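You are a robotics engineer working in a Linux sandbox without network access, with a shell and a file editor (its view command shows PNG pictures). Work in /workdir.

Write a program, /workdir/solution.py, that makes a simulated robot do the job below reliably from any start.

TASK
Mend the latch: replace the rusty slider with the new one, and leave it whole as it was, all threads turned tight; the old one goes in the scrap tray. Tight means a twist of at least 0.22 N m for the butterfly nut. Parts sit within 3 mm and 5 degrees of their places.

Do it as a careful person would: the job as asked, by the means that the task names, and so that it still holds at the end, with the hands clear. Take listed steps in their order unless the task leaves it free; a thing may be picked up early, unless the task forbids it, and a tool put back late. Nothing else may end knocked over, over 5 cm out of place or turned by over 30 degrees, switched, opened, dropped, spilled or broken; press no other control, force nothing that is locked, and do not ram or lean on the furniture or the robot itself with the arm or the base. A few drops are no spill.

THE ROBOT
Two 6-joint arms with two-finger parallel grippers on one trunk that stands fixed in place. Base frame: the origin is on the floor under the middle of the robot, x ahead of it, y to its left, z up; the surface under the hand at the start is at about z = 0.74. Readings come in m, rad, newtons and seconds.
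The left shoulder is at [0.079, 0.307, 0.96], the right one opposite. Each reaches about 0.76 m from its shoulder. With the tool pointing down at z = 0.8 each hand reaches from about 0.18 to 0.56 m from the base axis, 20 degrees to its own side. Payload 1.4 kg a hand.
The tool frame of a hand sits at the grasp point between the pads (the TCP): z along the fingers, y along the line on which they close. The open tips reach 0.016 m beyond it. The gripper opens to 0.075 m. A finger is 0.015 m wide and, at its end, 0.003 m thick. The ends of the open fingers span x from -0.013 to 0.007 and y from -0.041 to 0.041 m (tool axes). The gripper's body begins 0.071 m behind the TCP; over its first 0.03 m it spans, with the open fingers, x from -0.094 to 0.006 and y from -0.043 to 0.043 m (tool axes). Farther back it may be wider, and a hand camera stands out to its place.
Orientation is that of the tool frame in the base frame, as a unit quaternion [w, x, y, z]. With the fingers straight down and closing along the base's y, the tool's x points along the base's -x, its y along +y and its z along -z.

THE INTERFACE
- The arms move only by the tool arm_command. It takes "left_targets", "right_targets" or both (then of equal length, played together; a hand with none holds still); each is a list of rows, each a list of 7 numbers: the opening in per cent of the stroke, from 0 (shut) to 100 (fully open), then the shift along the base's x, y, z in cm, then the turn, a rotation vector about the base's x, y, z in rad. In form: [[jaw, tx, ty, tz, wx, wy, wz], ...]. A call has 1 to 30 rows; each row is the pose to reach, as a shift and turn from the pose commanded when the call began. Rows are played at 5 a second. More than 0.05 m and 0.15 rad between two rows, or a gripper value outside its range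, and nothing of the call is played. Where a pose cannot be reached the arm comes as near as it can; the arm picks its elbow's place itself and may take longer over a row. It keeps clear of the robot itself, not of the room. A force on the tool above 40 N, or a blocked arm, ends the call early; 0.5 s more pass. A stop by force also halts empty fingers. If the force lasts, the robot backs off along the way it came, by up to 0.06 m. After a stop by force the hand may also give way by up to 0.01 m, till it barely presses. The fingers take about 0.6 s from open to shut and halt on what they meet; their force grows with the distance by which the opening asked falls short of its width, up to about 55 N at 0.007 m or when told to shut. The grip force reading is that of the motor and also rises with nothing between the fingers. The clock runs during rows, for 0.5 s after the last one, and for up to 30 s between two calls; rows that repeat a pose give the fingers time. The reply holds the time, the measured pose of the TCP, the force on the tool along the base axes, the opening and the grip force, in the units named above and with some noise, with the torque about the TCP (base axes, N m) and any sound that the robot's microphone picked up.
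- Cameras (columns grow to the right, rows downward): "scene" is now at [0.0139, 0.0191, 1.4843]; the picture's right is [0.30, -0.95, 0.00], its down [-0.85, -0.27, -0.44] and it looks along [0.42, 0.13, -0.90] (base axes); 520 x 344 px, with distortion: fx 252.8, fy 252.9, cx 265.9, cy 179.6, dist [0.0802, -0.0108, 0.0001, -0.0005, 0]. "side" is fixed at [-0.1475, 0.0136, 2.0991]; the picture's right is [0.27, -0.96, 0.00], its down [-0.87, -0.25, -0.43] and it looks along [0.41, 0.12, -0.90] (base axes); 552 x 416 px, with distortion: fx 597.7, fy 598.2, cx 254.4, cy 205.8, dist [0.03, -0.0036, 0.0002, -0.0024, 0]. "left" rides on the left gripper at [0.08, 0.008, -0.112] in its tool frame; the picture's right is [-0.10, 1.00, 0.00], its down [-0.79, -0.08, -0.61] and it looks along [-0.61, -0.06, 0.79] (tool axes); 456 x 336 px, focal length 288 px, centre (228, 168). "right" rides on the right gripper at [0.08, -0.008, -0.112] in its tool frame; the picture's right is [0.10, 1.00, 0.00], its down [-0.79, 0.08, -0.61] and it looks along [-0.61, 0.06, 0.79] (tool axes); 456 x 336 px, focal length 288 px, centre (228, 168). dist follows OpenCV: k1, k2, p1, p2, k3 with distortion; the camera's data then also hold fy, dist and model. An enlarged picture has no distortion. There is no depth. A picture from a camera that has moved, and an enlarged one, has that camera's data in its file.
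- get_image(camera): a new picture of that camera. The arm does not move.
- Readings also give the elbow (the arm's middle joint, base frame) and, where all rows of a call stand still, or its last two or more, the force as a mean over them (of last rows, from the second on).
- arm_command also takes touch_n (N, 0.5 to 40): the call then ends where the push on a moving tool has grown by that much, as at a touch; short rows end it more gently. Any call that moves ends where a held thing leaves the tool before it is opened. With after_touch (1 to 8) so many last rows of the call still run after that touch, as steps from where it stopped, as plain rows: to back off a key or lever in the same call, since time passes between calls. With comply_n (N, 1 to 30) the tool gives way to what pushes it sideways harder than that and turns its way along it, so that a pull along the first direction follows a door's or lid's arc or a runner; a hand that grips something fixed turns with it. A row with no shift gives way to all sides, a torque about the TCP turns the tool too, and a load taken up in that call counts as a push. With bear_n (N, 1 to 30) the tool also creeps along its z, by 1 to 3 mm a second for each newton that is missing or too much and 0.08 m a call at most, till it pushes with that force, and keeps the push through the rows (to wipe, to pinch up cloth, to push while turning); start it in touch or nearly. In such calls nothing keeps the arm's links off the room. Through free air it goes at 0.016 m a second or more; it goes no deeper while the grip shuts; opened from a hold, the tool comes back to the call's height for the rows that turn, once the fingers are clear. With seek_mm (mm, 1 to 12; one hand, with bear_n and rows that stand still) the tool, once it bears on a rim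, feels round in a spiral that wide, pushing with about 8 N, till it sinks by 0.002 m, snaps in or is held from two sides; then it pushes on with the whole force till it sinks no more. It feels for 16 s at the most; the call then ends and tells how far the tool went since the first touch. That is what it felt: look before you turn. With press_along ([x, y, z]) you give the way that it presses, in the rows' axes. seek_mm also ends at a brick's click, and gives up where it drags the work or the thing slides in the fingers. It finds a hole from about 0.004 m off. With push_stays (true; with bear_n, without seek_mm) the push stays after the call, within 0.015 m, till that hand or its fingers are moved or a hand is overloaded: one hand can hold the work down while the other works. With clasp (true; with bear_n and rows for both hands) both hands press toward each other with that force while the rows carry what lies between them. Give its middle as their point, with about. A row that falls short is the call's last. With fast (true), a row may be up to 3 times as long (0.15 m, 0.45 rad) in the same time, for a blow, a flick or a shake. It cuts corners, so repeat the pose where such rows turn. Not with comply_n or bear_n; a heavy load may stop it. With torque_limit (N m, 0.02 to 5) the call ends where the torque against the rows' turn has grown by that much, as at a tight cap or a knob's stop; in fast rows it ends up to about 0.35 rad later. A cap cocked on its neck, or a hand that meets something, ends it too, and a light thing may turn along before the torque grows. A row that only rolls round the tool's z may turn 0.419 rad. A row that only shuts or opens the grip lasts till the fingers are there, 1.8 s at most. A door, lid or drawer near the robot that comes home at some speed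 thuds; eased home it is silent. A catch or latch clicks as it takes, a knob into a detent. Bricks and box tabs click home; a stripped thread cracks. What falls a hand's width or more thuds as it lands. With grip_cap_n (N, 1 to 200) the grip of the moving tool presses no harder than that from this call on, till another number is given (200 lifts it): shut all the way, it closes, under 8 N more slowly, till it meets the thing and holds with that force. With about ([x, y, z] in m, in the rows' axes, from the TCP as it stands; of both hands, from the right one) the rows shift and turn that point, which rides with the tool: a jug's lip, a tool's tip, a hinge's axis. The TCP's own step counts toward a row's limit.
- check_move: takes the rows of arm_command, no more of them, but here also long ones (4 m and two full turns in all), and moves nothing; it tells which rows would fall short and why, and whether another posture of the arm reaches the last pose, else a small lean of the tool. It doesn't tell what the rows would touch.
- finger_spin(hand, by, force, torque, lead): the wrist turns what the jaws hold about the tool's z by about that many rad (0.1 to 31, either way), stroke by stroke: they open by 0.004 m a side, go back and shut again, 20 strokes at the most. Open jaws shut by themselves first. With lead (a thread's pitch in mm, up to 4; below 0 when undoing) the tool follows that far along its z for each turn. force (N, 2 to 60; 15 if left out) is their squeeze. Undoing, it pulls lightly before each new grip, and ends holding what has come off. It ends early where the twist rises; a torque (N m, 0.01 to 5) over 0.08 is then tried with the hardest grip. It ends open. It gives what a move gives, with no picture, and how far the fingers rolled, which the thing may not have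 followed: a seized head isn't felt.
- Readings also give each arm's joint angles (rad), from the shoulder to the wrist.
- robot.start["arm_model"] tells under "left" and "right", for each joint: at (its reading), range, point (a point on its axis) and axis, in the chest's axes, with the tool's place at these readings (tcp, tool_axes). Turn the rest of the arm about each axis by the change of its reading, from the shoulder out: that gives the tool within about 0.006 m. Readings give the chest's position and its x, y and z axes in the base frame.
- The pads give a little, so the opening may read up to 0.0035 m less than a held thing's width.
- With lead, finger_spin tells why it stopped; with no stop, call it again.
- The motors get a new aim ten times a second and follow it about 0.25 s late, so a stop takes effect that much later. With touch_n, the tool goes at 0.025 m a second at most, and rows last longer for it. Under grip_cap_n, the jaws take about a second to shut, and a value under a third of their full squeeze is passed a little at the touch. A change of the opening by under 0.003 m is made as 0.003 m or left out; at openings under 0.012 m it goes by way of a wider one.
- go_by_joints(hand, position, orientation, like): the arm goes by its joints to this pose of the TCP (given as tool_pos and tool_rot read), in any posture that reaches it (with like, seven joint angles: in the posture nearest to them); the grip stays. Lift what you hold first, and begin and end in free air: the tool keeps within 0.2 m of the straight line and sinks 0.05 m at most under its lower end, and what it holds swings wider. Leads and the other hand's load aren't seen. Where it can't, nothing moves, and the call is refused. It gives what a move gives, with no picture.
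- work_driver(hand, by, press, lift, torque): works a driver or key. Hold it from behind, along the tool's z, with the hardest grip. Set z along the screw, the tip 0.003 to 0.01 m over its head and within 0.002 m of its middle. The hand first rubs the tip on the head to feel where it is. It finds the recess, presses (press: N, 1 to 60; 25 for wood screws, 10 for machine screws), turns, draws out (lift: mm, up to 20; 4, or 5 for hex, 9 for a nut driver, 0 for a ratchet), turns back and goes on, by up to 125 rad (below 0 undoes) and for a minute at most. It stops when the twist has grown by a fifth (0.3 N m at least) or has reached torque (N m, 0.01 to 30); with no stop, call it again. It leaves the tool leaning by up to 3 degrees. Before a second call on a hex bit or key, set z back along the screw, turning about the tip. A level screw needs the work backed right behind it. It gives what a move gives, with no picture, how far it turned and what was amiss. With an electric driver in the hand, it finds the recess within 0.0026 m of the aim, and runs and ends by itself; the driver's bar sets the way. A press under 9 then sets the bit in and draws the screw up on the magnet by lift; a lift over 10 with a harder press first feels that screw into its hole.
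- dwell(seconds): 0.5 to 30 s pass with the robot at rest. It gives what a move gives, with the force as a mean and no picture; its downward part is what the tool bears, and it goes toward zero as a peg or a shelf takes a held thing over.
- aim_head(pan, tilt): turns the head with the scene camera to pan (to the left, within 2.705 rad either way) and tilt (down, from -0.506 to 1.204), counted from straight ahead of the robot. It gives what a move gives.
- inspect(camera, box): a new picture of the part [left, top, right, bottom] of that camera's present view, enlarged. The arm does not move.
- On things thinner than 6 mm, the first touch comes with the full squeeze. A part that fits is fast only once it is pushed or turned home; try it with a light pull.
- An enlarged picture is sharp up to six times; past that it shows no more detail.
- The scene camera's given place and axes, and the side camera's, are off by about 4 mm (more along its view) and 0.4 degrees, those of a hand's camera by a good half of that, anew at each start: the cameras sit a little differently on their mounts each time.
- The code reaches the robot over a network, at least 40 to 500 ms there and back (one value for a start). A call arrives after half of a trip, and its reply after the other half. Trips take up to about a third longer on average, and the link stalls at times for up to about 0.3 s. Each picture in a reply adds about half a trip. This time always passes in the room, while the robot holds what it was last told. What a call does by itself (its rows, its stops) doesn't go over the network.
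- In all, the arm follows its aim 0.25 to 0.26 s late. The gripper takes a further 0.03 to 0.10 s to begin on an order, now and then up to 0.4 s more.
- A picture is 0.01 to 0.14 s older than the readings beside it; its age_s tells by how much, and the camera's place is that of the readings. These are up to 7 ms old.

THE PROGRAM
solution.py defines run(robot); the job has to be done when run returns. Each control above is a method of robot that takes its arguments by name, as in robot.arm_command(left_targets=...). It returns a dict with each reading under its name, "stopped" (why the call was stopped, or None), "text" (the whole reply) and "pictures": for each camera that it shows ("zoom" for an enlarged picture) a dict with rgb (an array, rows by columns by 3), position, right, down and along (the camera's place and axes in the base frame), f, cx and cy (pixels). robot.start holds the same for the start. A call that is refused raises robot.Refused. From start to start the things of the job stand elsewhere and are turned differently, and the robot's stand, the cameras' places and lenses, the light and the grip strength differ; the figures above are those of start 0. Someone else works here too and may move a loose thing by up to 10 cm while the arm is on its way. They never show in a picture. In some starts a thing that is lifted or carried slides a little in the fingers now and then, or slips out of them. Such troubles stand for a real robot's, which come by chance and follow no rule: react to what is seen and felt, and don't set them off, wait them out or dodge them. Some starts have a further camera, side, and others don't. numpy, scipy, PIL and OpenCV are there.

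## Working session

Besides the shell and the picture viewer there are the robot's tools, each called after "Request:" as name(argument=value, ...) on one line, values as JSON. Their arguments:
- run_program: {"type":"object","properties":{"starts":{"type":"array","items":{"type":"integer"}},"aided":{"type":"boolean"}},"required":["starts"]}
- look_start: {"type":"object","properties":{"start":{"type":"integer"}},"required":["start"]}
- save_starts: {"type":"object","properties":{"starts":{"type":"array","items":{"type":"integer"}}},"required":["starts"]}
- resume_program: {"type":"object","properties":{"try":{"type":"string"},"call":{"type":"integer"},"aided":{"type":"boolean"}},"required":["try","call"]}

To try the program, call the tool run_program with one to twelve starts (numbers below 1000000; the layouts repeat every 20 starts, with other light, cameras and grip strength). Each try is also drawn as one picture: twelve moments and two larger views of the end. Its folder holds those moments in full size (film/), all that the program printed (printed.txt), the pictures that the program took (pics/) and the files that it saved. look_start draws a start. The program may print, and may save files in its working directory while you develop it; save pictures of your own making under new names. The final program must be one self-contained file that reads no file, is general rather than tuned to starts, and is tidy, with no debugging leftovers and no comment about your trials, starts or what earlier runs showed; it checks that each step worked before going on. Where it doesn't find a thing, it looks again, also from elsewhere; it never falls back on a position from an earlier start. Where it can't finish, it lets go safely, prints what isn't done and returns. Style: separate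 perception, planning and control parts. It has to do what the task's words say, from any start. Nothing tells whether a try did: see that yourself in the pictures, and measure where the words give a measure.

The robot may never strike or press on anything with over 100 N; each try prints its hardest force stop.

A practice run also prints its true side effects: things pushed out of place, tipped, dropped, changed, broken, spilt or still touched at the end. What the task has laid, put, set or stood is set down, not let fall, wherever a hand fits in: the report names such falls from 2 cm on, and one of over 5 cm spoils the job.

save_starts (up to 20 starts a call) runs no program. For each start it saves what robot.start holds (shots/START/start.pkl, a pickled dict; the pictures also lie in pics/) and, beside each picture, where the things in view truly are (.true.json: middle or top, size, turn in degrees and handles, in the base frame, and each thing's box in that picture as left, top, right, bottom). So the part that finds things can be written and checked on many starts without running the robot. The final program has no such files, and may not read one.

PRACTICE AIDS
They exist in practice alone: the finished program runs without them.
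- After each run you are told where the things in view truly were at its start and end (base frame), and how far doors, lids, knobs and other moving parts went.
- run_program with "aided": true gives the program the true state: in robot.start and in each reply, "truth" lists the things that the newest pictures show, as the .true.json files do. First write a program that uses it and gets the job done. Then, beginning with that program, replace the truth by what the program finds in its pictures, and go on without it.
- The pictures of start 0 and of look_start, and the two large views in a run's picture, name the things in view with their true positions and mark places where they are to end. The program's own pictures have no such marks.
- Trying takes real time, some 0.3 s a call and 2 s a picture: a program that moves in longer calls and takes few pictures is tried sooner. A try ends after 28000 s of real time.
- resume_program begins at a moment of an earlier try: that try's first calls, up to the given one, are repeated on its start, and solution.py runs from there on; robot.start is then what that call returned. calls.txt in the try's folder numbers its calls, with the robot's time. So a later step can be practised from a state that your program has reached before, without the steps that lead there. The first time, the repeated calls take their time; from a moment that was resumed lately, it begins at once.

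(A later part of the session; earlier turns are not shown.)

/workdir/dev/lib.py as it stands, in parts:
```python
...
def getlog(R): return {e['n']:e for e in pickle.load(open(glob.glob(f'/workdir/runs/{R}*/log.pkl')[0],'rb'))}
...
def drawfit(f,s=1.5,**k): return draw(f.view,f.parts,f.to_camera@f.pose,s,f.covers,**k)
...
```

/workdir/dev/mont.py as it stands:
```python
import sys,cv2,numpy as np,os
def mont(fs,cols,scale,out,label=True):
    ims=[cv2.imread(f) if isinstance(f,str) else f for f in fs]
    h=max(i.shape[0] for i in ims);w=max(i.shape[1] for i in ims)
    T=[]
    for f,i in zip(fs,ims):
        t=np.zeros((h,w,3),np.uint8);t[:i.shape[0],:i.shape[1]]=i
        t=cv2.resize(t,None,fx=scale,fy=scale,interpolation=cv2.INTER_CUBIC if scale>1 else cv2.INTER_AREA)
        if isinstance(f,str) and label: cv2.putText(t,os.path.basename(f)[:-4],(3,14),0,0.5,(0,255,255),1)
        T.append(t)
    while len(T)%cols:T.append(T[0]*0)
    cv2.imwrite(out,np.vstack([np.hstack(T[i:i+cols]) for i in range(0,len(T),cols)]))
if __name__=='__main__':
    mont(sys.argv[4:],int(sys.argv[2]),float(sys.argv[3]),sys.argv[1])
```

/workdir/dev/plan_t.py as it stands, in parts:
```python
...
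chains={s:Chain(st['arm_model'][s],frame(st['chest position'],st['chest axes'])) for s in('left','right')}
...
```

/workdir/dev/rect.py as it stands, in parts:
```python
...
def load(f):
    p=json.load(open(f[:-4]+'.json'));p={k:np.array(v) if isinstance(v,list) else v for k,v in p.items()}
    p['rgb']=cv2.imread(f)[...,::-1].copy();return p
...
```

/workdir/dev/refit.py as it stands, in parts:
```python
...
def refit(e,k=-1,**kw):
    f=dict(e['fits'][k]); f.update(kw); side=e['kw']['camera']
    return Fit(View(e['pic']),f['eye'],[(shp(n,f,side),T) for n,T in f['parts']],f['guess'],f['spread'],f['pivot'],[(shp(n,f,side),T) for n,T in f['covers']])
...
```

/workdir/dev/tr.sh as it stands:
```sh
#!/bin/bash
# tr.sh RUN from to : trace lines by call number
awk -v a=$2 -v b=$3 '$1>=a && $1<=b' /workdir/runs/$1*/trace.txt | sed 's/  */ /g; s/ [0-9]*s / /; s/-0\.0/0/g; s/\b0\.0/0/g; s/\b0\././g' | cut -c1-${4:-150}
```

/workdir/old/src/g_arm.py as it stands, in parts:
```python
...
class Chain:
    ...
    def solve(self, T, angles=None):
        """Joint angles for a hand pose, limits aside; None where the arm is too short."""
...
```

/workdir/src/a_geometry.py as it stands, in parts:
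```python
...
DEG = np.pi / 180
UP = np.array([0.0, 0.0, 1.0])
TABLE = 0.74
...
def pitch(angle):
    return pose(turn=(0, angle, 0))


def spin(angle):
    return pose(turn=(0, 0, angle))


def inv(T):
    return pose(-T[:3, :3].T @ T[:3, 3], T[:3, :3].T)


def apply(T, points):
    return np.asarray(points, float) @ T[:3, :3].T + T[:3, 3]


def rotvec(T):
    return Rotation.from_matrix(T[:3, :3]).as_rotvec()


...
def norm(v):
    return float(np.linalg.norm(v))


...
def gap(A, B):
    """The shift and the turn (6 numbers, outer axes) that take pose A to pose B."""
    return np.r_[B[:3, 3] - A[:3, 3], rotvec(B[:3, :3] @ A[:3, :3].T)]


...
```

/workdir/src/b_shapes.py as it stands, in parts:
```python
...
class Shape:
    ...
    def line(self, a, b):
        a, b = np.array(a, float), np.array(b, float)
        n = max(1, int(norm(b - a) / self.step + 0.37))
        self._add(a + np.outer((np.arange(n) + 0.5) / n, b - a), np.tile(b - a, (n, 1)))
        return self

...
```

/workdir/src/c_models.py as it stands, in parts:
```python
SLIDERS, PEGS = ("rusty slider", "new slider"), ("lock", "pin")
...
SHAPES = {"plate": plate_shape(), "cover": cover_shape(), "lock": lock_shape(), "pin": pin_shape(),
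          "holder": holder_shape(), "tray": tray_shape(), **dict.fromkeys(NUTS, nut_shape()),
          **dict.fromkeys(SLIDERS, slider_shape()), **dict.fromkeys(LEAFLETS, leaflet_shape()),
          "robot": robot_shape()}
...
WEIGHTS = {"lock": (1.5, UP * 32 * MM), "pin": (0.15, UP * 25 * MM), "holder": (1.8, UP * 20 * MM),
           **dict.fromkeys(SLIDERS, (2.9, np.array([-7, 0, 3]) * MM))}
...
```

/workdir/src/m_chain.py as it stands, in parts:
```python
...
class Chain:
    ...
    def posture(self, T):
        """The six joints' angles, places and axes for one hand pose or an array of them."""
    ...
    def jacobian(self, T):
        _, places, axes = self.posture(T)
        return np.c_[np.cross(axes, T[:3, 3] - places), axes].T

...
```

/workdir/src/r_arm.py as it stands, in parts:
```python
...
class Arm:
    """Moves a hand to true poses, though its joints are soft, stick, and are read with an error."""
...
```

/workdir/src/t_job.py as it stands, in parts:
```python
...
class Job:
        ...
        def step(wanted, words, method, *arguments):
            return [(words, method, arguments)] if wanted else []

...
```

```bash
cd /workdir; grep "examine tray" runs/027_start94/trace.txt | cut -c1-70; dev/tr.sh 027_start94 166 300 130 | grep -E "set_down|MOVE|in_fingers" | head -24; grep "fit locate" runs/027_start94/trace.txt | head -22 | cut -c1-90; cd dev; cat > t.py <<'E'
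from lib import *
L=getlog('027_start94'); ims=[L[n]['pic']['rgb'][...,::-1] for n in (106,135)]+[cv2.resize(cv2.imread(f),(456,336)) for f in sorted(glob.glob('/workdir/runs/027_start94/film/*'))[4:8]]; mont(ims,3,1.1,'/workdir/v/a.png'); print(sorted(glob.glob('/workdir/runs/027_start94/film/*'))[4:8])
E
python3 t.py
```

```text
17 16s  examine tray 0.80 [357 -138 740] [0 0 150]
123 307s  examine tray 0.80 [357 -138 740] [0 0 -30]
153 381s  examine tray 0.78 [358 -141 740] [0 0 -30]
183 455s  examine tray 0.80 [359 -144 740] [0 0 -30]
211 522s  examine tray 0.80 [360 -149 740] [0 0 -31]
239 587s  examine tray 0.80 [361 -154 740] [0 0 148]
169 set_down z14 off [6.4 -14.2 26.3][-4.7 -.6 .3] F [-0 3 6] w6.6
190 MOVE rusty slider left w6/90/15 tray [5 -1 4] -8
194 fit in_fingers rusty slider q0.49 w0.48 n322 [-.6 0 0][-.1 -1.6 .1]
197 set_down z14 off [6.0 -13.5 24.6][-4.6 -1.0 -.2] F [0 2 6] w6.6
218 MOVE rusty slider left w6/90/16 tray [5 -1 4] -8
222 fit in_fingers rusty slider q0.56 w0.49 n319 [-.9 .1 -.2][0 -3.3 -.2]
225 set_down z14 off [5.8 -13.9 25.2][-5.0 -.7 0] F [-1 2 5] w6.6
246 MOVE rusty slider left w6/90/20 tray [-5 1 4] 172
250 fit in_fingers rusty slider q0.59 w0.45 n319 [-.7 -.1 -.2][0 -2.7 -.1]
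253 set_down z14 off [5.0 -12.5 22.7][-4.7 -.4 .2] F [2 -0 3] w6.6
258 MOVE rusty slider left w6/90/22 None [380 -45 740] -30
261 fit in_fingers rusty slider q0.55 w0.42 n318 [.3 0 -.7][.1 -1.2 .2]
265 set_down z11 off [9.9 -13.0 17.7][-4.1 -1.2 -.2] F [1 0 3] w6.6
269 MOVE rusty slider left w6/90/23 None [380 -45 740] -30
272 fit in_fingers rusty slider q0.63 w0.43 n319 [-.2 0 -.1][-.2 -1.1 -.1]
274 set_down z11 off [10.0 -12.6 17.3][-4.0 -1.3 -.3] F [1 0 2] w6.6
26 47s   fit locate holder q0.67 w0.55 n245 [0.3 -2.4 -3.1][2.2 -1.1 -0.9]
28 52s   fit locate holder q0.75 w0.72 n260 [0.4 0.5 -0.1][0.1 -0.2 0.0]
37 76s   fit locate plate q0.58 w0.55 n1271 [2.6 -4.0 2.3][-0.6 -0.5 -0.3]
39 81s   fit locate plate q0.59 w0.56 n1310 [0.1 -0.2 -0.4][-0.0 -0.0 0.1]
47 102s   fit locate plate q0.60 w0.58 n1032 [0.4 0.6 0.0][0.0 -0.0 0.1]
50 113s   fit locate holder q0.66 w0.48 n253 [-4.7 -0.2 -2.7][0.7 0.4 0.3]
53 118s   fit locate holder q0.68 w0.52 n246 [1.5 -1.5 0.5][0.0 0.0 -0.2]
63 148s   fit locate holder q0.58 w0.40 n389 [0.7 0.1 -0.0][0.2 0.7 -0.0]
66 157s   fit locate plate q0.57 w0.55 n1265 [1.6 0.4 -0.1][-1.1 0.1 -0.2]
68 162s   fit locate plate q0.58 w0.54 n1053 [-0.7 0.3 -0.7][-0.1 0.0 0.2]
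74 180s   fit locate plate q0.54 w0.51 n1115 [-0.1 0.2 0.2][0.0 0.0 0.0]
77 188s   fit locate holder q0.64 w0.56 n186 [-4.5 -0.5 -1.2][0.2 -0.0 0.1]
80 193s   fit locate holder q0.53 w0.39 n197 [1.6 -0.9 -0.1][0.0 0.1 -0.3]
87 213s   fit locate holder q0.46 w0.36 n320 [-1.5 -1.8 3.2][-0.1 -0.2 -0.2]
89 217s   fit locate plate q0.62 w0.60 n1656 [3.2 2.5 -1.5][0.3 0.5 -0.0]
91 222s   fit locate plate q0.58 w0.55 n1288 [-0.2 0.1 -0.1][0.0 -0.0 0.2]
101 265s   fit locate plate q0.51 w0.48 n471 [0.6 2.6 -0.0][0.7 0.7 0.4]
106 277s   fit locate tray q0.58 w0.53 n383 [-5.1 -9.5 -11.4][0.7 2.5 0.1]
135 345s   fit locate tray q0.63 w0.60 n332 [-0.5 1.7 -1.8][0.4 0.3 0.1]
165 419s   fit locate tray q0.60 w0.55 n302 [-1.1 -1.3 2.2][-0.5 0.0 -0.7]
195 494s   fit locate tray q0.61 w0.56 n327 [0.4 -0.6 2.1][0.2 0.6 0.0]
223 559s   fit locate tray q0.64 w0.60 n294 [-0.5 -0.6 0.5][0.1 -0.2 -0.5]
['/workdir/runs/027_start94/film/04_146s.png', '/workdir/runs/027_start94/film/05_193s.png', '/workdir/runs/027_start94/film/06_283s.png', '/workdir/runs/027_start94/film/07_345s.png']
```

View /workdir/v/a.png

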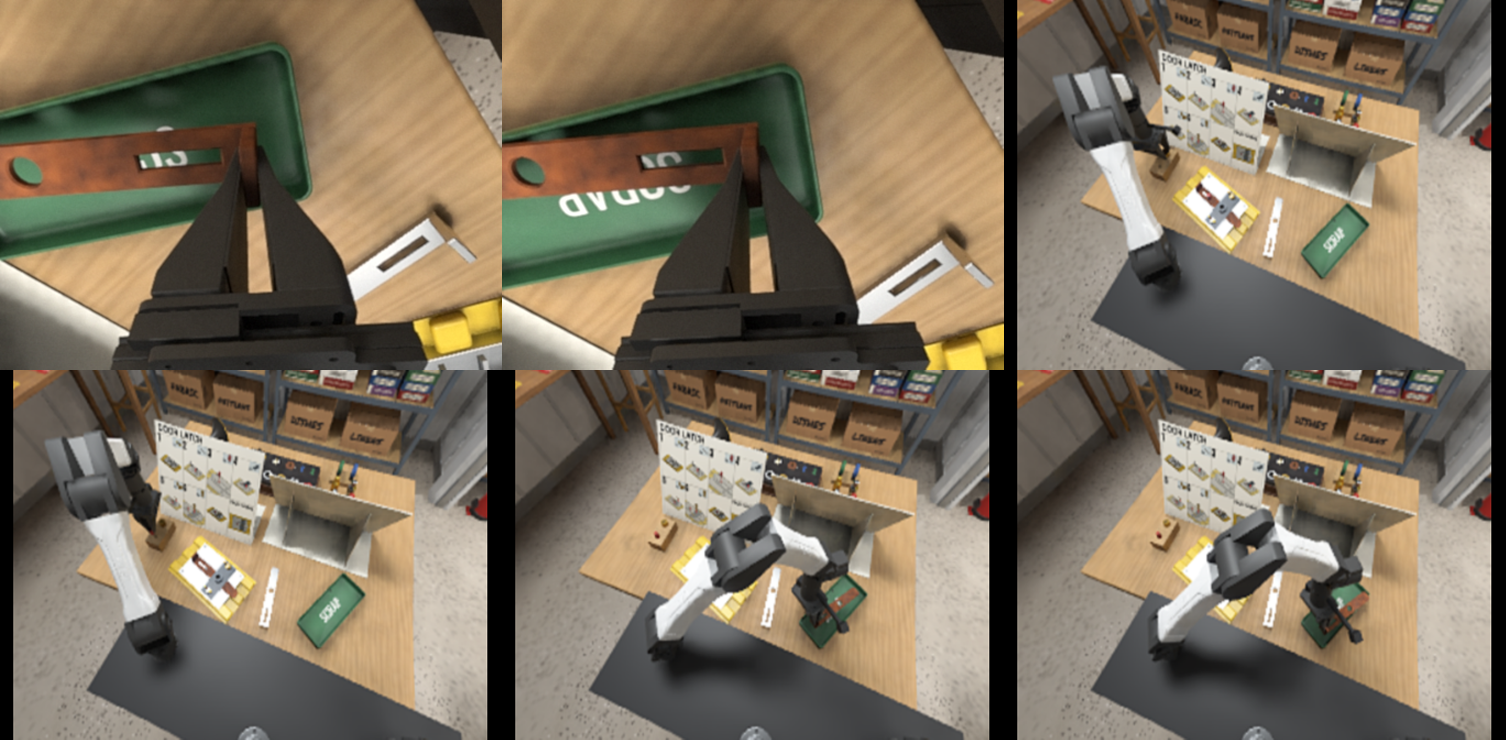

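```bash
cd /workdir/dev; cat show.py refit.py; grep -E "calibrate|in_fingers" ../runs/027_start94/trace.txt | head -7| cut -c1-100; python3 show.py 027_start94 105 106 135 272
```

```text
import sys,pickle,glob,cv2,numpy as np
from mont import mont
R=sys.argv[1]
L=pickle.load(open(glob.glob(f'/workdir/runs/{R}*/log.pkl')[0],'rb'))
ns=list(map(int,sys.argv[4:]));ims=[]
for e in L:
    if e['n'] in ns:
        im=e['pic']['rgb'][...,::-1].copy();cv2.putText(im,str(e['n']),(3,14),0,.5,(0,255,255));ims.append(im)
mont(ims,int(sys.argv[2]),float(sys.argv[3]),'/workdir/v/a.png')
from lib import *
def shp(n,f,side='left'): return SHAPES[n] if n else gripper_shape(f['width'][side])
def refit(e,k=-1,**kw):
    f=dict(e['fits'][k]); f.update(kw); side=e['kw']['camera']
    return Fit(View(e['pic']),f['eye'],[(shp(n,f,side),T) for n,T in f['parts']],f['guess'],f['spread'],f['pivot'],[(shp(n,f,side),T) for n,T in f['covers']])
if __name__=='__main__':
    L=getlog(sys.argv[1]); ims=[]
    for n in sys.argv[4:]:
        n,*k=map(int,n.split(':')); F=refit(L[n],*k); print(n,'q%.2f w%.2f'%(F.quality,F.weakest),F.step[:3]*1000,F.step[3:]/DEG); ims.append(drawfit(F,float(sys.argv[3])))
    mont(ims,int(sys.argv[2]),1,'/workdir/v/a.png')
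1 0s   fit calibrate None q0.81 w0.80 n208 [4.6 -0.2 -3.5][0.0 -0.0 -0.0]
2 0s   fit calibrate None q0.82 w0.81 n195 [1.6 4.4 4.1][0.0 -0.0 -0.0]
46 102s   fit in_fingers lock q0.65 w0.54 n234 [0.2 -0.0 -0.2][-0.0 0.2 -0.0]
52 118s   fit in_fingers lock q0.65 w0.62 n237 [0.3 -0.0 -0.5][-0.1 0.2 -0.0]
73 180s   fit in_fingers pin q0.57 w0.54 n60 [0.0 0.0 0.4][0.1 0.1 -0.0]
79 193s   fit in_fingers pin q0.58 w0.46 n61 [0.5 -0.1 -1.1][-0.0 0.0 -0.0]
105 277s   fit in_fingers rusty slider q0.51 w0.51 n322 [-0.2 0.2 -1.3][0.6 -1.2 0.2]Traceback (most recent call last):
  File "/workdir/dev/show.py", line 9, in <module>
    mont(ims,int(sys.argv[2]),float(sys.argv[3]),'/workdir/v/a.png')
    ~~~~^^^^^^^^^^^^^^^^^^^^^^^^^^^^^^^^^^^^^^^^^^^^^^^^^^^^^^^^^^^^
  File "/workdir/dev/mont.py", line 8, in mont
    t=cv2.resize(t,None,fx=scale,fy=scale,interpolation=cv2.INTER_CUBIC if scale>1 else cv2.INTER_AREA)
cv2.error: OpenCV(4.12.0) /io/opencv/modules/core/src/alloc.cpp:73: error: (-4:Insufficient memory) Failed to allocate 5164604928 bytes in function 'OutOfMemoryError'
```

```bash
cd /workdir/dev; python3 refit.py 027_start94 2 1.6 105 106 135 272; cat > t.py <<'E'
from refit import *
L=getlog('027_start94')
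for n in (105,134,164,194,222,250,272):
    f=L[n]['fits'][0]
    for a in (0,-7,-14):
        F=refit(L[n],0,guess=pitch(a*DEG)@f['guess'],spread=[.004,.002,.004,.1,.15,.05]); H=inv(F.pose)
        print(n,a,'q%.2f'%F.quality,H[:3,3]*1000,rotvec(spin(-np.pi/2)@H)/DEG,end=' | ')
    print()
E
python3 t.py
```

```text
105 q0.51 w0.51 [-0.2  0.2 -1.3] [ 0.6 -1.2  0.2]
106 q0.58 w0.53 [ -5.1  -9.5 -11.4] [0.7 2.5 0.1]
135 q0.63 w0.60 [-0.5  1.7 -1.8] [0.4 0.3 0.1]
272 q0.63 w0.43 [-0.2 -0.  -0.1] [-0.2 -1.1 -0.1]
105 0 q0.62 [-101.7    1.    18. ] [-0.2 23.3  0.1] | 105 -7 q0.63 [-101.8    1.4   18. ] [-0.3 24.9  0. ] | 105 -14 q0.66 [-101.8    1.9   18.1] [-0.4 26.6  0. ] | 
134 0 q0.66 [-101.8    1.6   16.8] [-0.5 24.6  0.1] | 134 -7 q0.67 [-101.8    2.    16.8] [-0.5 26.1  0.1] | 134 -14 q0.68 [-101.8    2.    16.7] [-0.5 26.3  0.1] | 
164 0 q0.52 [-101.8    0.4   16.9] [-0.6 21.7  0. ] | 164 -7 q0.59 [-101.8    1.5   17. ] [-0.6 26.6  0.1] | 164 -14 q0.59 [-101.8    1.6   17. ] [-0.6 26.7  0.1] | 
194 0 q0.60 [-101.8    1.    16.6] [-0.6 25.1  0. ] | 194 -7 q0.61 [-101.8    1.3   16.7] [-0.5 26.5  0.1] | 194 -14 q0.61 [-101.8    1.3   16.6] [-0.6 26.7  0.1] | 
222 0 q0.65 [-101.7    1.1   16.4] [-0.6 26.4  0. ] | 222 -7 q0.65 [-101.7    1.2   16.4] [-0.6 26.6  0. ] | 222 -14 q0.65 [-101.7    1.2   16.3] [-0.7 26.9  0. ] | 
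250 0 q0.64 [-101.7    1.    16.2] [-0.6 26.6  0.1] | 250 -7 q0.64 [-101.7    1.    16.2] [-0.6 26.8  0.1] | 250 -14 q0.64 [-101.7    1.1   16.1] [-0.6 27.   0.1] | 
272 0 q0.64 [-101.7    0.6   17. ] [-0.8 26.9 -0.1] | 272 -7 q0.64 [-101.7    0.7   17. ] [-0.7 27.1 -0. ] | 272 -14 q0.61 [-101.7    2.5   17. ] [-0.9 36.1 -0. ] | 
```

View /workdir/v/a.png

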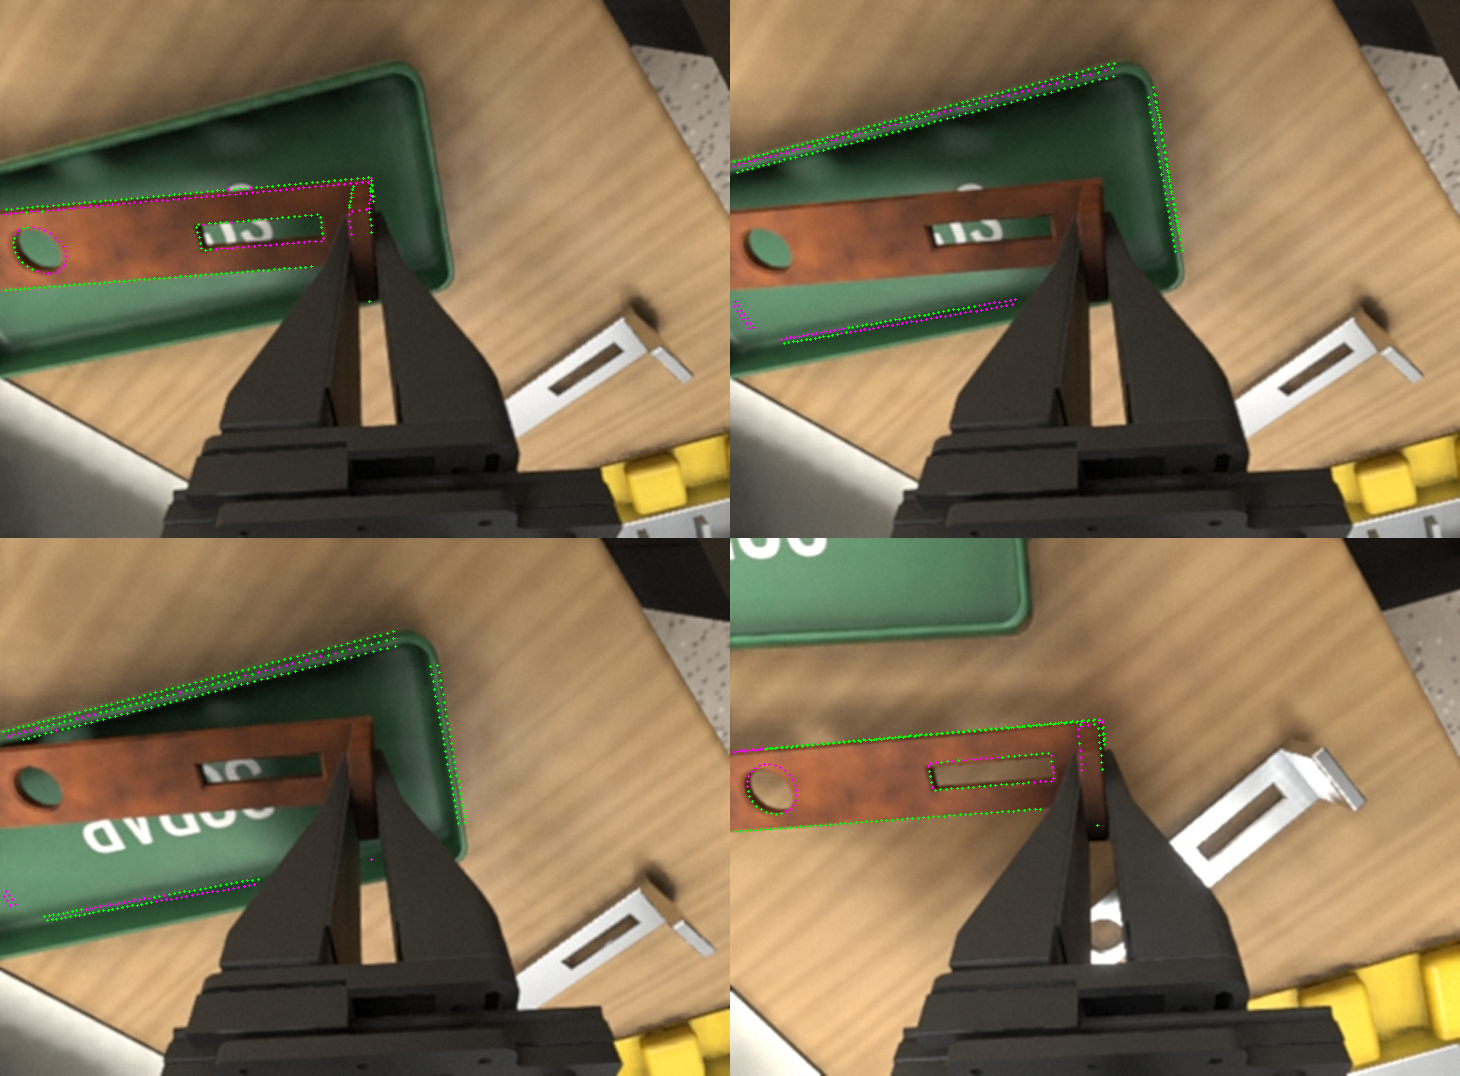

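```bash
cd /workdir/dev; sed -n 26,102p ../src/b_shapes.py; cat > t.py <<'E'
from refit import *
out=[]
for d in sorted(glob.glob('/workdir/runs/02[57]_*')):
    L=getlog(d.split('/')[-1])
    for n,e in L.items():
        for k,f in enumerate(e.get('fits',[])[:1]):
            if f['who'] in('locate','in_fingers'): out.append(dict(run=d[-11:],n=n,pic=e['pic'],kw=e['kw'],fits=[f],who=f['who'],name=f['parts'][0][0]))
pickle.dump(out,open('/tmp/looks.pkl','wb')); print(Counter((e['who'],e['name']) for e in out))
s=SHAPES['tray']
for side in (-1,1):
    s.line((-110,46.5*side,4.3),(110,46.5*side,4.3)); s.line((121.5*side,-36,4.3),(121.5*side,36,4.3))
ims=[]
for e in out:
    if e['name']=='tray' and e['run'][:3]=='027' and (e['run'][-2:]!='94' or e['n']<110):
        F=refit(e); print(e['run'],e['n'],'q%.2f w%.2f'%(F.quality,F.weakest),F.step[:3]*1000,F.step[3:]/DEG); ims.append(drawfit(F,1))
mont(ims,4,1,'/workdir/v/a.png')
E
python3 t.py
```

```text
    def _add(self, points, tangents):
        self.points = np.vstack([self.points, points * MM])
        self.tangents = np.vstack([self.tangents, unit(tangents)])

    def line(self, a, b):
        a, b = np.array(a, float), np.array(b, float)
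        n = max(1, int(norm(b - a) / self.step + 0.37))
        self._add(a + np.outer((np.arange(n) + 0.5) / n, b - a), np.tile(b - a, (n, 1)))
        return self

    def outline(self, corners, z):
        for a, b in zip(corners, np.roll(corners, -1, axis=0)):
            self.line((*a, z), (*b, z))
        return self

    def circle(self, x, y, radius, z):
        n = max(12, int(2 * np.pi * radius / self.step))
        a = 2 * np.pi * np.arange(n) / n
        self._add(np.c_[x + radius * np.cos(a), y + radius * np.sin(a), np.full(n, z)],
                  np.c_[-np.sin(a), np.cos(a), np.zeros(n)])
        return self

    def solid(self, corners):
        self.corners.append(np.array(corners, float) * MM)
        self.solids.append(np.unique(ConvexHull(self.corners[-1]).equations.round(7), axis=0))
        return self

    def block(self, xs, ys, zs):
        return self.solid(list(itertools.product(xs, ys, zs)))

    def prism(self, corners, low, high, foot=True):
        self.solid([(*c, z) for c in corners for z in (low, high)]).outline(corners, high)
        if foot:
            self.outline(corners, low)
        for c in corners:
            self.line((*c, low), (*c, high))
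        return self

    def box(self, x0, x1, y0, y1, low, high, foot=True):
        return self.prism([(x0, y0), (x1, y0), (x1, y1), (x0, y1)], low, high, foot)

    def cylinder(self, x, y, radius, low, high, foot=True, top=True):
        a = np.arange(14) * np.pi / 7
        self.solid([(x + radius * np.cos(t), y + radius * np.sin(t), z) for t in a for z in (low, high)])
        self.barrels.append(np.array([x, y, radius, low, high]) * MM)
        if top:
            self.circle(x, y, radius, high)
        if foot:
            self.circle(x, y, radius, low)
        return self

    def edges(self, eye):
        """Edge points and their directions, with the flanks of cylinders as seen from eye."""
        points, tangents = [self.points], [self.tangents]
        for x, y, radius, low, high in self.barrels:
            away = np.hypot(eye[0] - x, eye[1] - y)
            if away < 1.2 * radius:
                continue
            n = max(1, int((high - low) / (self.step * MM) + 0.37))
            z = low + (np.arange(n) + 0.5) / n * (high - low)
            for side in (-1, 1):
                a = np.arctan2(eye[1] - y, eye[0] - x) + side * np.arccos(radius / away)
                points.append(np.c_[np.full(n, x + radius * np.cos(a)), np.full(n, y + radius * np.sin(a)), z])
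                tangents.append(np.tile(UP, (n, 1)))
        return np.vstack(points), np.vstack(tangents)

    def hides(self, eye, points, margin=-0.15 * MM):
        """Which of the points lie behind this shape, grown by margin, as seen from eye."""
        hidden = np.zeros(len(points), bool)
        for planes in self.solids:
            at_point = points @ planes[:, :3].T + planes[:, 3] - margin
            rate = planes[:, :3] @ eye + planes[:, 3] - margin - at_point
            cross = -at_point / np.where(np.abs(rate) < 1e-12, 1e-12, rate)
            enter = np.where(rate < 0, cross, 0).max(1).clip(0)
            leave = np.where(rate >= 0, cross, 1).min(1).clip(None, 1)
            hidden |= enter < leave
        return hidden
Counter({('locate', 'plate'): 535, ('locate', 'holder'): 254, ('in_fingers', 'lock'): 118, ('in_fingers', 'rusty slider'): 88, ('locate', 'rusty slider'): 86, ('in_fingers', 'pin'): 85, ('locate', 'tray'): 28, ('in_fingers', 'holder'): 3})
027_start80 111 q0.56 w0.52 [-7.9 -5.3 -5.9] [2.3 0.  0. ]
027_start82 120 q0.61 w0.42 [ -6.7 -10.8  -7.7] [-2.9 -0.1  0.2]
027_start84 101 q0.55 w0.44 [ 5.6 -2.8  5. ] [ 0.3  0.9 -0. ]
027_start86 137 q0.58 w0.58 [-3.   0.8 -4.9] [ 2.8 -1.1  0.3]
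027_start87 93 q0.62 w0.58 [ -1.8 -13.9   0.1] [-2.6  1.4 -0.5]
027_start88 110 q0.56 w0.54 [-4.9 -5.  -6.5] [2.8 1.3 0.2]
027_start90 113 q0.53 w0.52 [ -1.1 -12.2  -4.5] [-2.8  0.  -0. ]
027_start91 99 q0.73 w0.69 [-3.6 -4.1  2.7] [0.3 1.2 0.2]
027_start93 106 q0.50 w0.42 [ -1.6 -11.   -0.6] [-2.2  1.  -0.5]
027_start94 106 q0.55 w0.50 [ -5.6 -10.6  -2.6] [1. 2. 0.]
027_start98 122 q0.63 w0.62 [-12.4  -8.6  -5.8] [-2.3  0.8  0.5]
027_start99 114 q0.61 w0.59 [-7.8 -2.2 -5.7] [2.7 0.9 0.3]
```

View /workdir/v/a.png

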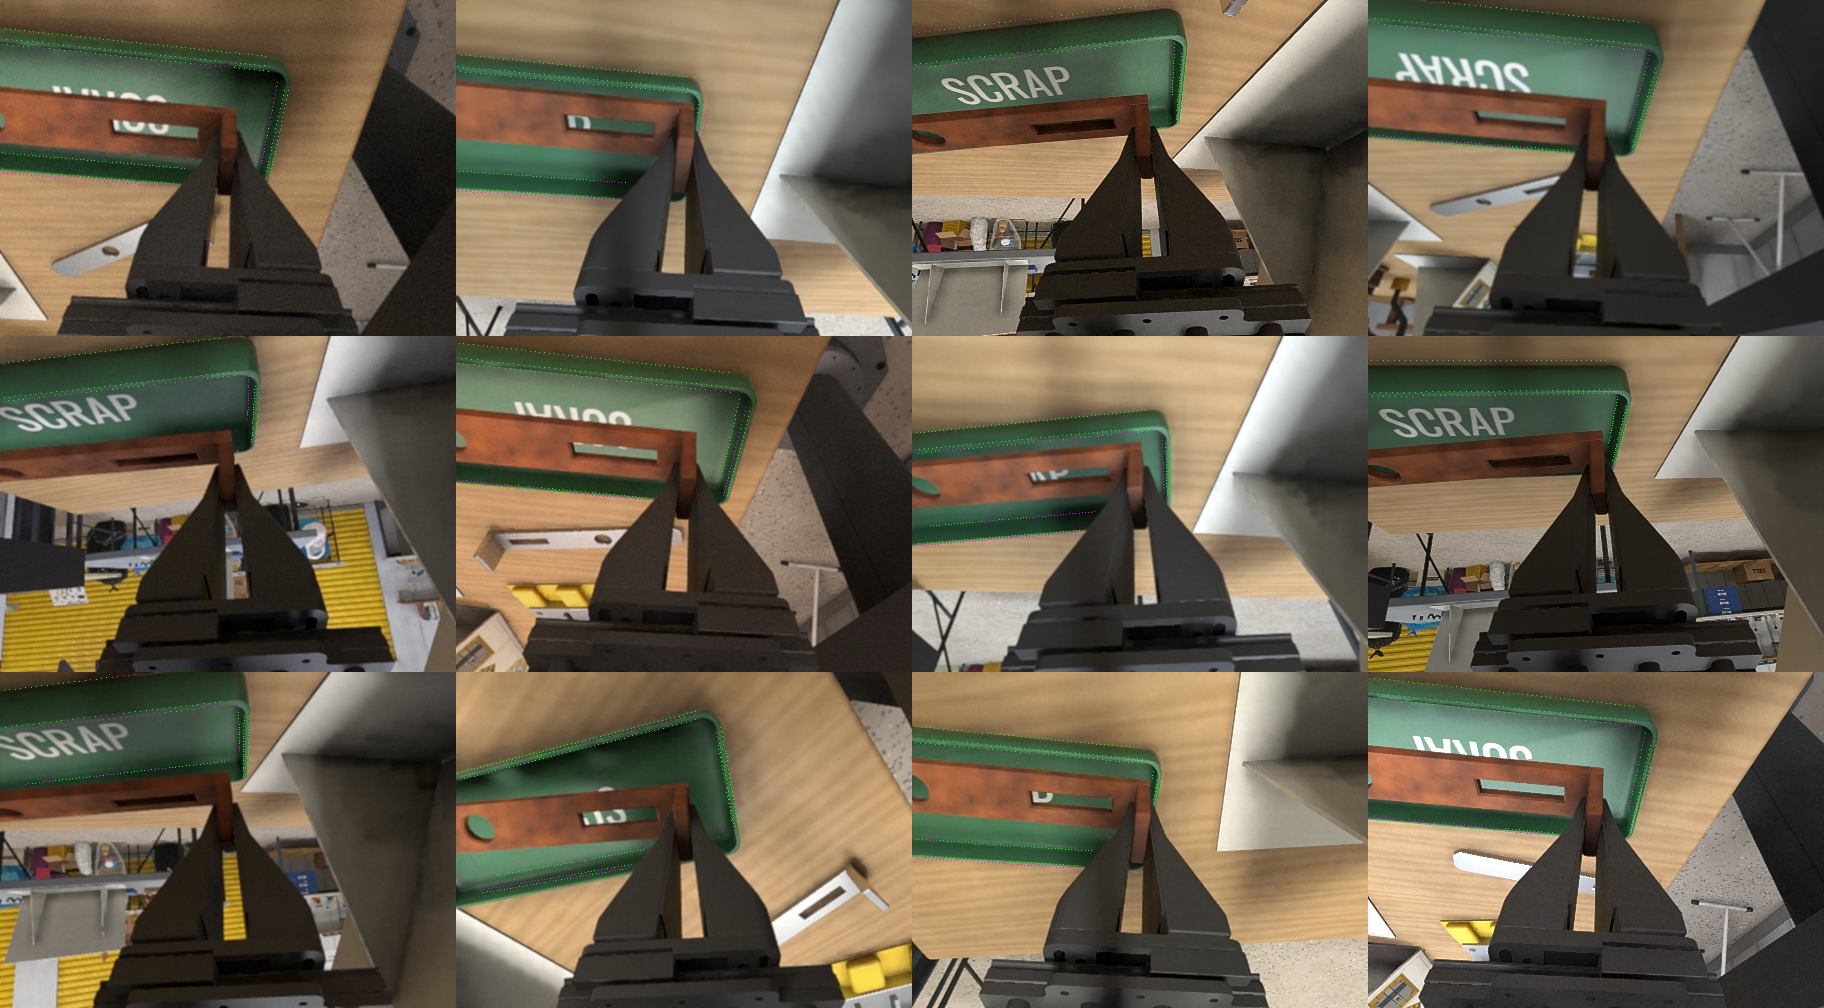

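```bash
cd /workdir/dev; cat > flex.py <<'E'
from plan_t import *
np.set_printoptions(precision=2)
rows=[]
for d in sorted(glob.glob('/workdir/runs/027_*')):
    L=getlog(d.split('/')[-1])
    for f in pickle.load(open(d+'/fix.pkl','rb')):
        if d.endswith('94') and f['n']>102: continue
        fit=L[f['n']]['fits'][0]; ch=chains[f['side']]; R=f['read']; J=ch.jacobian(R); tau=np.zeros(6); kind='free'
        if f['loaded'].any():
            n,T=fit['covers'][1]; w,p=WEIGHTS[n]; r=apply(T,p)-fit['covers'][0][1][:3,3]; kind=n[:4]
            if n in SLIDERS and T[2,3]<TABLE+.023: continue
            tau=J.T@np.r_[-w*UP,np.cross(r,-w*UP)]
        a,pl,ax=ch.posture(R)
        def grav(p,k): t=J.T@np.r_[-UP,np.cross(p-R[:3,3],-UP)]; t[k:]=0; return t
        g=grav(apply(R,(.035,0,.11)),6)
        rows.append(dict(key=d[-2:]+f['side'],y=gap(R,f['true']),J=J,tau=tau,g=g,kind=kind,name=f['name']))
W=np.array([1e3]*3+[1/(.4*DEG)]*3)
def feats(r,mode):
    F=[r['J']*r['tau']] if mode>=1 else [np.zeros((6,1))]
    if mode==2: F.append(r['J']*r['g'])
    if mode==3: F=[r['J']*(r['tau']+8*r['g']),r['J']*np.tanh((r['tau']+8*r['g'])/.05)]
    return np.hstack(F)
keys=sorted({r['key'] for r in rows})
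for mode in (0,1,2,3):
    m=feats(rows[0],mode).shape[1]; A=np.zeros((6*len(rows),m+12*len(keys))); y=np.concatenate([r['y']*W for r in rows])
    for i,r in enumerate(rows):
        k=m+12*keys.index(r['key']); A[6*i:6*i+6,:m]=feats(r,mode)*W[:,None]*.1; A[6*i:6*i+6,k:k+12]=np.c_[r['J'],np.eye(6)]*Arm.FAULTS*W[:,None]
    x=np.linalg.solve(A.T@A+np.eye(A.shape[1]),A.T@y); c=x[:m]*.1; print(mode,'c(mrad/Nm)',c*1000)
    E={}
    for key in keys:
        fl=np.zeros(12); first=True; last=None
        for r in rows:
            if r['key']==key:
                B=np.c_[r['J'],np.eye(6)]*Arm.FAULTS; e=r['y']-feats(r,mode)@c-B@fl; fl+=np.linalg.pinv(B)@e
                if last!=(r['kind'],r['name']): E.setdefault('first' if first else r['kind'],[]).append(e)
                first=False; last=(r['kind'],r['name'])
    print('  ',{k:(len(v),*np.round([np.sqrt(np.mean(np.sum(np.array(v)[:,:3]**2,1)))*1000,np.linalg.norm(np.array(v)[:,:3],axis=1).max()*1000,np.sqrt(np.mean(np.sum(np.array(v)[:,3:]**2,1)))/DEG],1).tolist()) for k,v in E.items()})
E
python3 flex.py; cd ..; grep -B6 -A1 TROUBLE runs/027_start86/trace.txt | cut -c1-130;  grep -B4 TROUBLE runs/027_start87/trace.txt | cut -c1-130; grep -E "push_home|heard|seated|measure (pin|lock)" runs/027_start93/trace.txt | tail -22| cut -c1-100
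```

```text
0 c(mrad/Nm) [0.]
   {'first': (20, 9.8, 20.4, 3.3), 'lock': (46, 4.0, 9.9, 0.8), 'free': (122, 4.7, 19.6, 1.1), 'pin': (46, 4.2, 8.3, 1.1), 'rust': (22, 9.2, 16.5, 2.1)}
1 c(mrad/Nm) [  0.    -3.08   5.71   2.59  20.13 -12.75]
   {'first': (20, 9.8, 20.4, 3.3), 'lock': (46, 4.0, 9.8, 0.8), 'free': (122, 4.7, 18.5, 1.1), 'pin': (46, 4.2, 8.4, 1.1), 'rust': (22, 9.5, 16.7, 2.1)}
2 c(mrad/Nm) [  0.    -2.86   4.54  -5.56  13.99  -2.02   0.    20.92 -35.   101.53 185.77  -6.44]
   {'first': (20, 10.6, 22.0, 3.3), 'lock': (46, 4.0, 10.2, 0.8), 'free': (122, 4.6, 17.6, 1.2), 'pin': (46, 4.3, 9.6, 1.1), 'rust': (22, 9.3, 17.0, 2.1)}
3 c(mrad/Nm) [  0.    -0.45   1.29   6.15  25.18  -5.99   0.    11.12 -12.51  -0.21  -0.87  -0.66]
   {'first': (20, 10.8, 22.4, 3.3), 'lock': (46, 4.1, 10.6, 0.8), 'free': (122, 4.7, 18.3, 1.2), 'pin': (46, 4.5, 9.8, 1.1), 'rust': (22, 9.6, 16.9, 2.1)}
100 258s MOVED []
100 258s MOVE rusty slider right w6/90/0 tray [5 0 4] 0
102 266s   travel left [98 517 990] off [1.9 -0.9 -4.5][-0.6 0.2 -0.0] trim [1.3 -0.6 0.9][0.1 -0.3 -0.1]
104 276s   travel right [342 37 801] off [-0.8 -0.5 1.8][0.6 0.2 0.2] trim [0.0 0.0 0.0][0.0 0.0 0.0]
105 276s   fit locate rusty slider q0.36 w0.08 n352 [-0.1 -27.7 -9.8][-0.6 -0.2 -0.3]
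105 276s   fit locate rusty slider q0.44 w0.06 n310 [-0.8 -45.0 -9.9][-0.0 -0.9 -0.1]
105 276s TROUBLE the rusty slider is not where it was
105 276s SURVEY
102 267s   fit locate rusty slider q0.70 w0.53 n202 [-1.2 0.0 1.4][-0.0 0.1 -0.1]
103 272s     centre_on z1 off [1.4 -1.0 0.1][-0.2 -0.3 -0.0] F [-1 0 0] w47.7
104 276s     centre_on z1 off [1.9 -0.5 1.7][0.0 -0.4 -0.0] F [-1 0 1] w47.7
107 284s    !! arm_command ['heard: thud', 'stopped in row 11 (left hand): the held thing left the tool; the commanded pose is now
107 284s TROUBLE the left arm stopped: stopped in row 11 (left hand): the held thing left the tool; the commanded pose is now the 
43 104s    !! arm_command ['heard: pop']
61 150s   fit measure lock q0.65 w0.64 n156 [-0.0 -0.3 0.1][0.1 -0.0 -0.0]
69 180s    !! arm_command ['heard: pop']
85 226s   fit measure pin q0.69 w0.64 n40 [0.1 0.0 -0.5][-0.0 0.0 -0.0]
195 585s    !! arm_command ['heard: snap']
195 585s     push_home z18 off [12.9 6.2 12.6][1.8 -2.6 -0.2] F [-1 -1 6] w14.3
200 592s   fit measure pin q0.74 w0.66 n39 [0.0 0.0 0.3][-0.0 0.0 -0.0]
260 751s     push_home z40 off [11.7 -1.9 11.5][-0.7 -2.4 0.1] F [1 -0 8] w22.7
261 756s     push_home z33 off [19.1 -2.7 17.9][-1.0 -3.7 0.3] F [1 1 12] w22.7
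262 760s    !! arm_command ['heard: snap']
262 760s     push_home z26 off [26.1 -3.5 22.7][-1.3 -5.1 0.1] F [-0 -0 16] w22.7
267 768s   fit measure lock q0.70 w0.61 n135 [0.1 -0.1 -0.1][0.0 0.0 0.0]
283 778s   fit find_seated tray q0.57 w0.53 n928 [1.6 -0.3 -3.4][-0.2 0.5 -0.5]
283 778s  seated rusty slider tray True col1.00
284 778s   fit find_seated plate q0.57 w0.55 n3102 [3.7 3.4 -8.4][-0.3 0.2 -0.0]
284 778s  seated new slider plate True col0.84
285 778s   fit find_seated plate q0.56 w0.56 n2734 [3.6 3.2 -8.1][-0.3 0.2 -0.1]
285 778s   fit measure lock q0.76 w0.73 n148 [0.0 0.0 -0.0][-0.0 0.0 -0.0]
285 778s  seated lock plate True col1.00
286 778s   fit find_seated plate q0.58 w0.56 n2497 [3.7 3.4 -8.5][-0.3 0.2 -0.0]
286 778s   fit measure pin q0.64 w0.58 n71 [0.0 0.1 0.7][-0.0 0.0 -0.0]
286 778s  seated pin plate True col1.00
```

```bash
cd /workdir; dev/tr.sh 027_start86 76 134 120 | grep -E "MOVE |examine rusty|locate rusty|in_fing|set_down"; cd dev; cat >> flex.py <<'E'
np.set_printoptions(precision=1)
for key in keys:
    fl=np.zeros(12); last=None
    for r in rows:
        if r['key']==key:
            B=np.c_[r['J'],np.eye(6)]*Arm.FAULTS; e=r['y']-B@fl; fl+=np.linalg.pinv(B)@e
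            if last!=(r['kind'],r['name']) and r['kind']=='rust': Q=r['T'][:3,:3].T; print(r['name'],key,Q@e[:3]*1000,Q@e[3:]/DEG,(r['tau'][3:5]*100).round(),(r['g'][3:5]*800).round())
            last=(r['kind'],r['name'])
E
sed -i "s/kind=kind,name/kind=kind,T=T if kind!='free' else 0,name/; s/for mode in (0,1,2,3)/for mode in ()/" flex.py; python3 flex.py | sort
```

```text
77 MOVE rusty slider left w6/90/-10 None [340 -60 740] -90
95 fit in_fingers rusty slider q0.67 w0.59 n317 [.8 .2 -1.0][.3 .4 -.1]
97 set_down z9 off [1.6 -4.3 4.9][-.9 -.4 -.1] F [-0 2 -2] w6.7
100 MOVE rusty slider right w6/90/0 tray [5 0 4] 0
105 fit locate rusty slider q0.36 w0.08 n352 [-.1 -27.7 -9.8][-.6 -.2 -.3]
105 fit locate rusty slider q0.44 w0.06 n310 [-.8 -45.0 -9.9][0 -.9 -.1]
122 examine rusty slider .77 [344 -139 740] [-0 -0 -91]
126 MOVE rusty slider right w6/90/-20 tray [-5 0 4] 180
129 fit locate rusty slider q0.68 w0.61 n407 [-6.5 12.4 -.6][2.1 -3.7 1.6]
131 fit locate rusty slider q0.68 w0.64 n352 [1.7 .1 1.2][.4 -.3 -.1]
plate 80left [ 3.7  0.7 -2.6] [ 1.5  0.1 -0.7] [-20.  17.] [ 1. -4.]
plate 82left [5.3 0.1 4.6] [ 0.1 -0.7 -0.5] [33. 23.] [71.  4.]
plate 84left [ 1.5  6.1 -3. ] [ 1.1  0.3 -0.4] [-16.  19.] [11.  1.]
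plate 86left [ 1.6  4.8 -3.4] [ 0.4  1.  -1. ] [-9. 23.] [14.  2.]
plate 87left [1.3 3.6 2.1] [ 0.8 -0.5  0.1] [-25.  22.] [-11.  -1.]
plate 88left [ 5.8 -2.9  1.9] [ 0.2 -0.5  0.4] [-10.  28.] [-4. -1.]
plate 90left [ 5.3 -0.5 -2.9] [ 1.7 -1.  -0.2] [-31.  13.] [-10.  -4.]
plate 91left [3.7 2.1 1. ] [ 0.2 -0.3  0.8] [-15.  18.] [14.  2.]
plate 93left [5.9 4.2 1.3] [-0.1 -0.4 -0.1] [-26.  15.] [-4. -3.]
plate 98left [ 4.4 -3.5 -2.1] [-0.2 -0.8 -0.4] [-18.  20.] [-1. -4.]
plate 99left [1.5 0.4 2.2] [ 0.2 -0.4 -0.5] [-15.  25.] [-3. -1.]
tray 80right [6.5 5.4 6.2] [-2.  -1.3 -0.3] [14. 24.] [-6.  5.]
tray 82right [-10.6  -6.4  -0. ] [-3.9  0.8 -0. ] [-24. -14.] [ 4. -6.]
tray 84left [ -2.8 -10.8   1.6] [-2.9 -0.9 -0.6] [ 5. 25.] [44.  9.]
tray 86right [ 3.1 -0.1  4.8] [-2.9  0.8 -0.4] [37.  2.] [ 20. -12.]
tray 87left [  2.1 -13.6  -3. ] [-1.9  0.1 -0.3] [-0. 31.] [43. 23.]
tray 88right [8.4 4.6 7.4] [-2.7 -0.9 -0.1] [29. 11.] [ 5. -1.]
tray 90left [ -4.  -14.4   1. ] [-3.  -0.5 -0.2] [-14.  22.] [8. 1.]
tray 91left [-3.3 -3.7 -5.1] [ 0.5 -0.2 -0.4] [ 2. 26.] [42. 14.]
tray 93left [-4.3 -6.2 -5.5] [-0.4  0.1  0.3] [15. 29.] [61. 15.]
tray 98right [-12.2  -9.5   5.6] [-2.6 -0.5 -0.8] [-23. -18.] [ 3. -6.]
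tray 99right [7.7 1.9 5. ] [-2.8 -0.9 -0.3] [25. 13.] [ 4. -3.]
```

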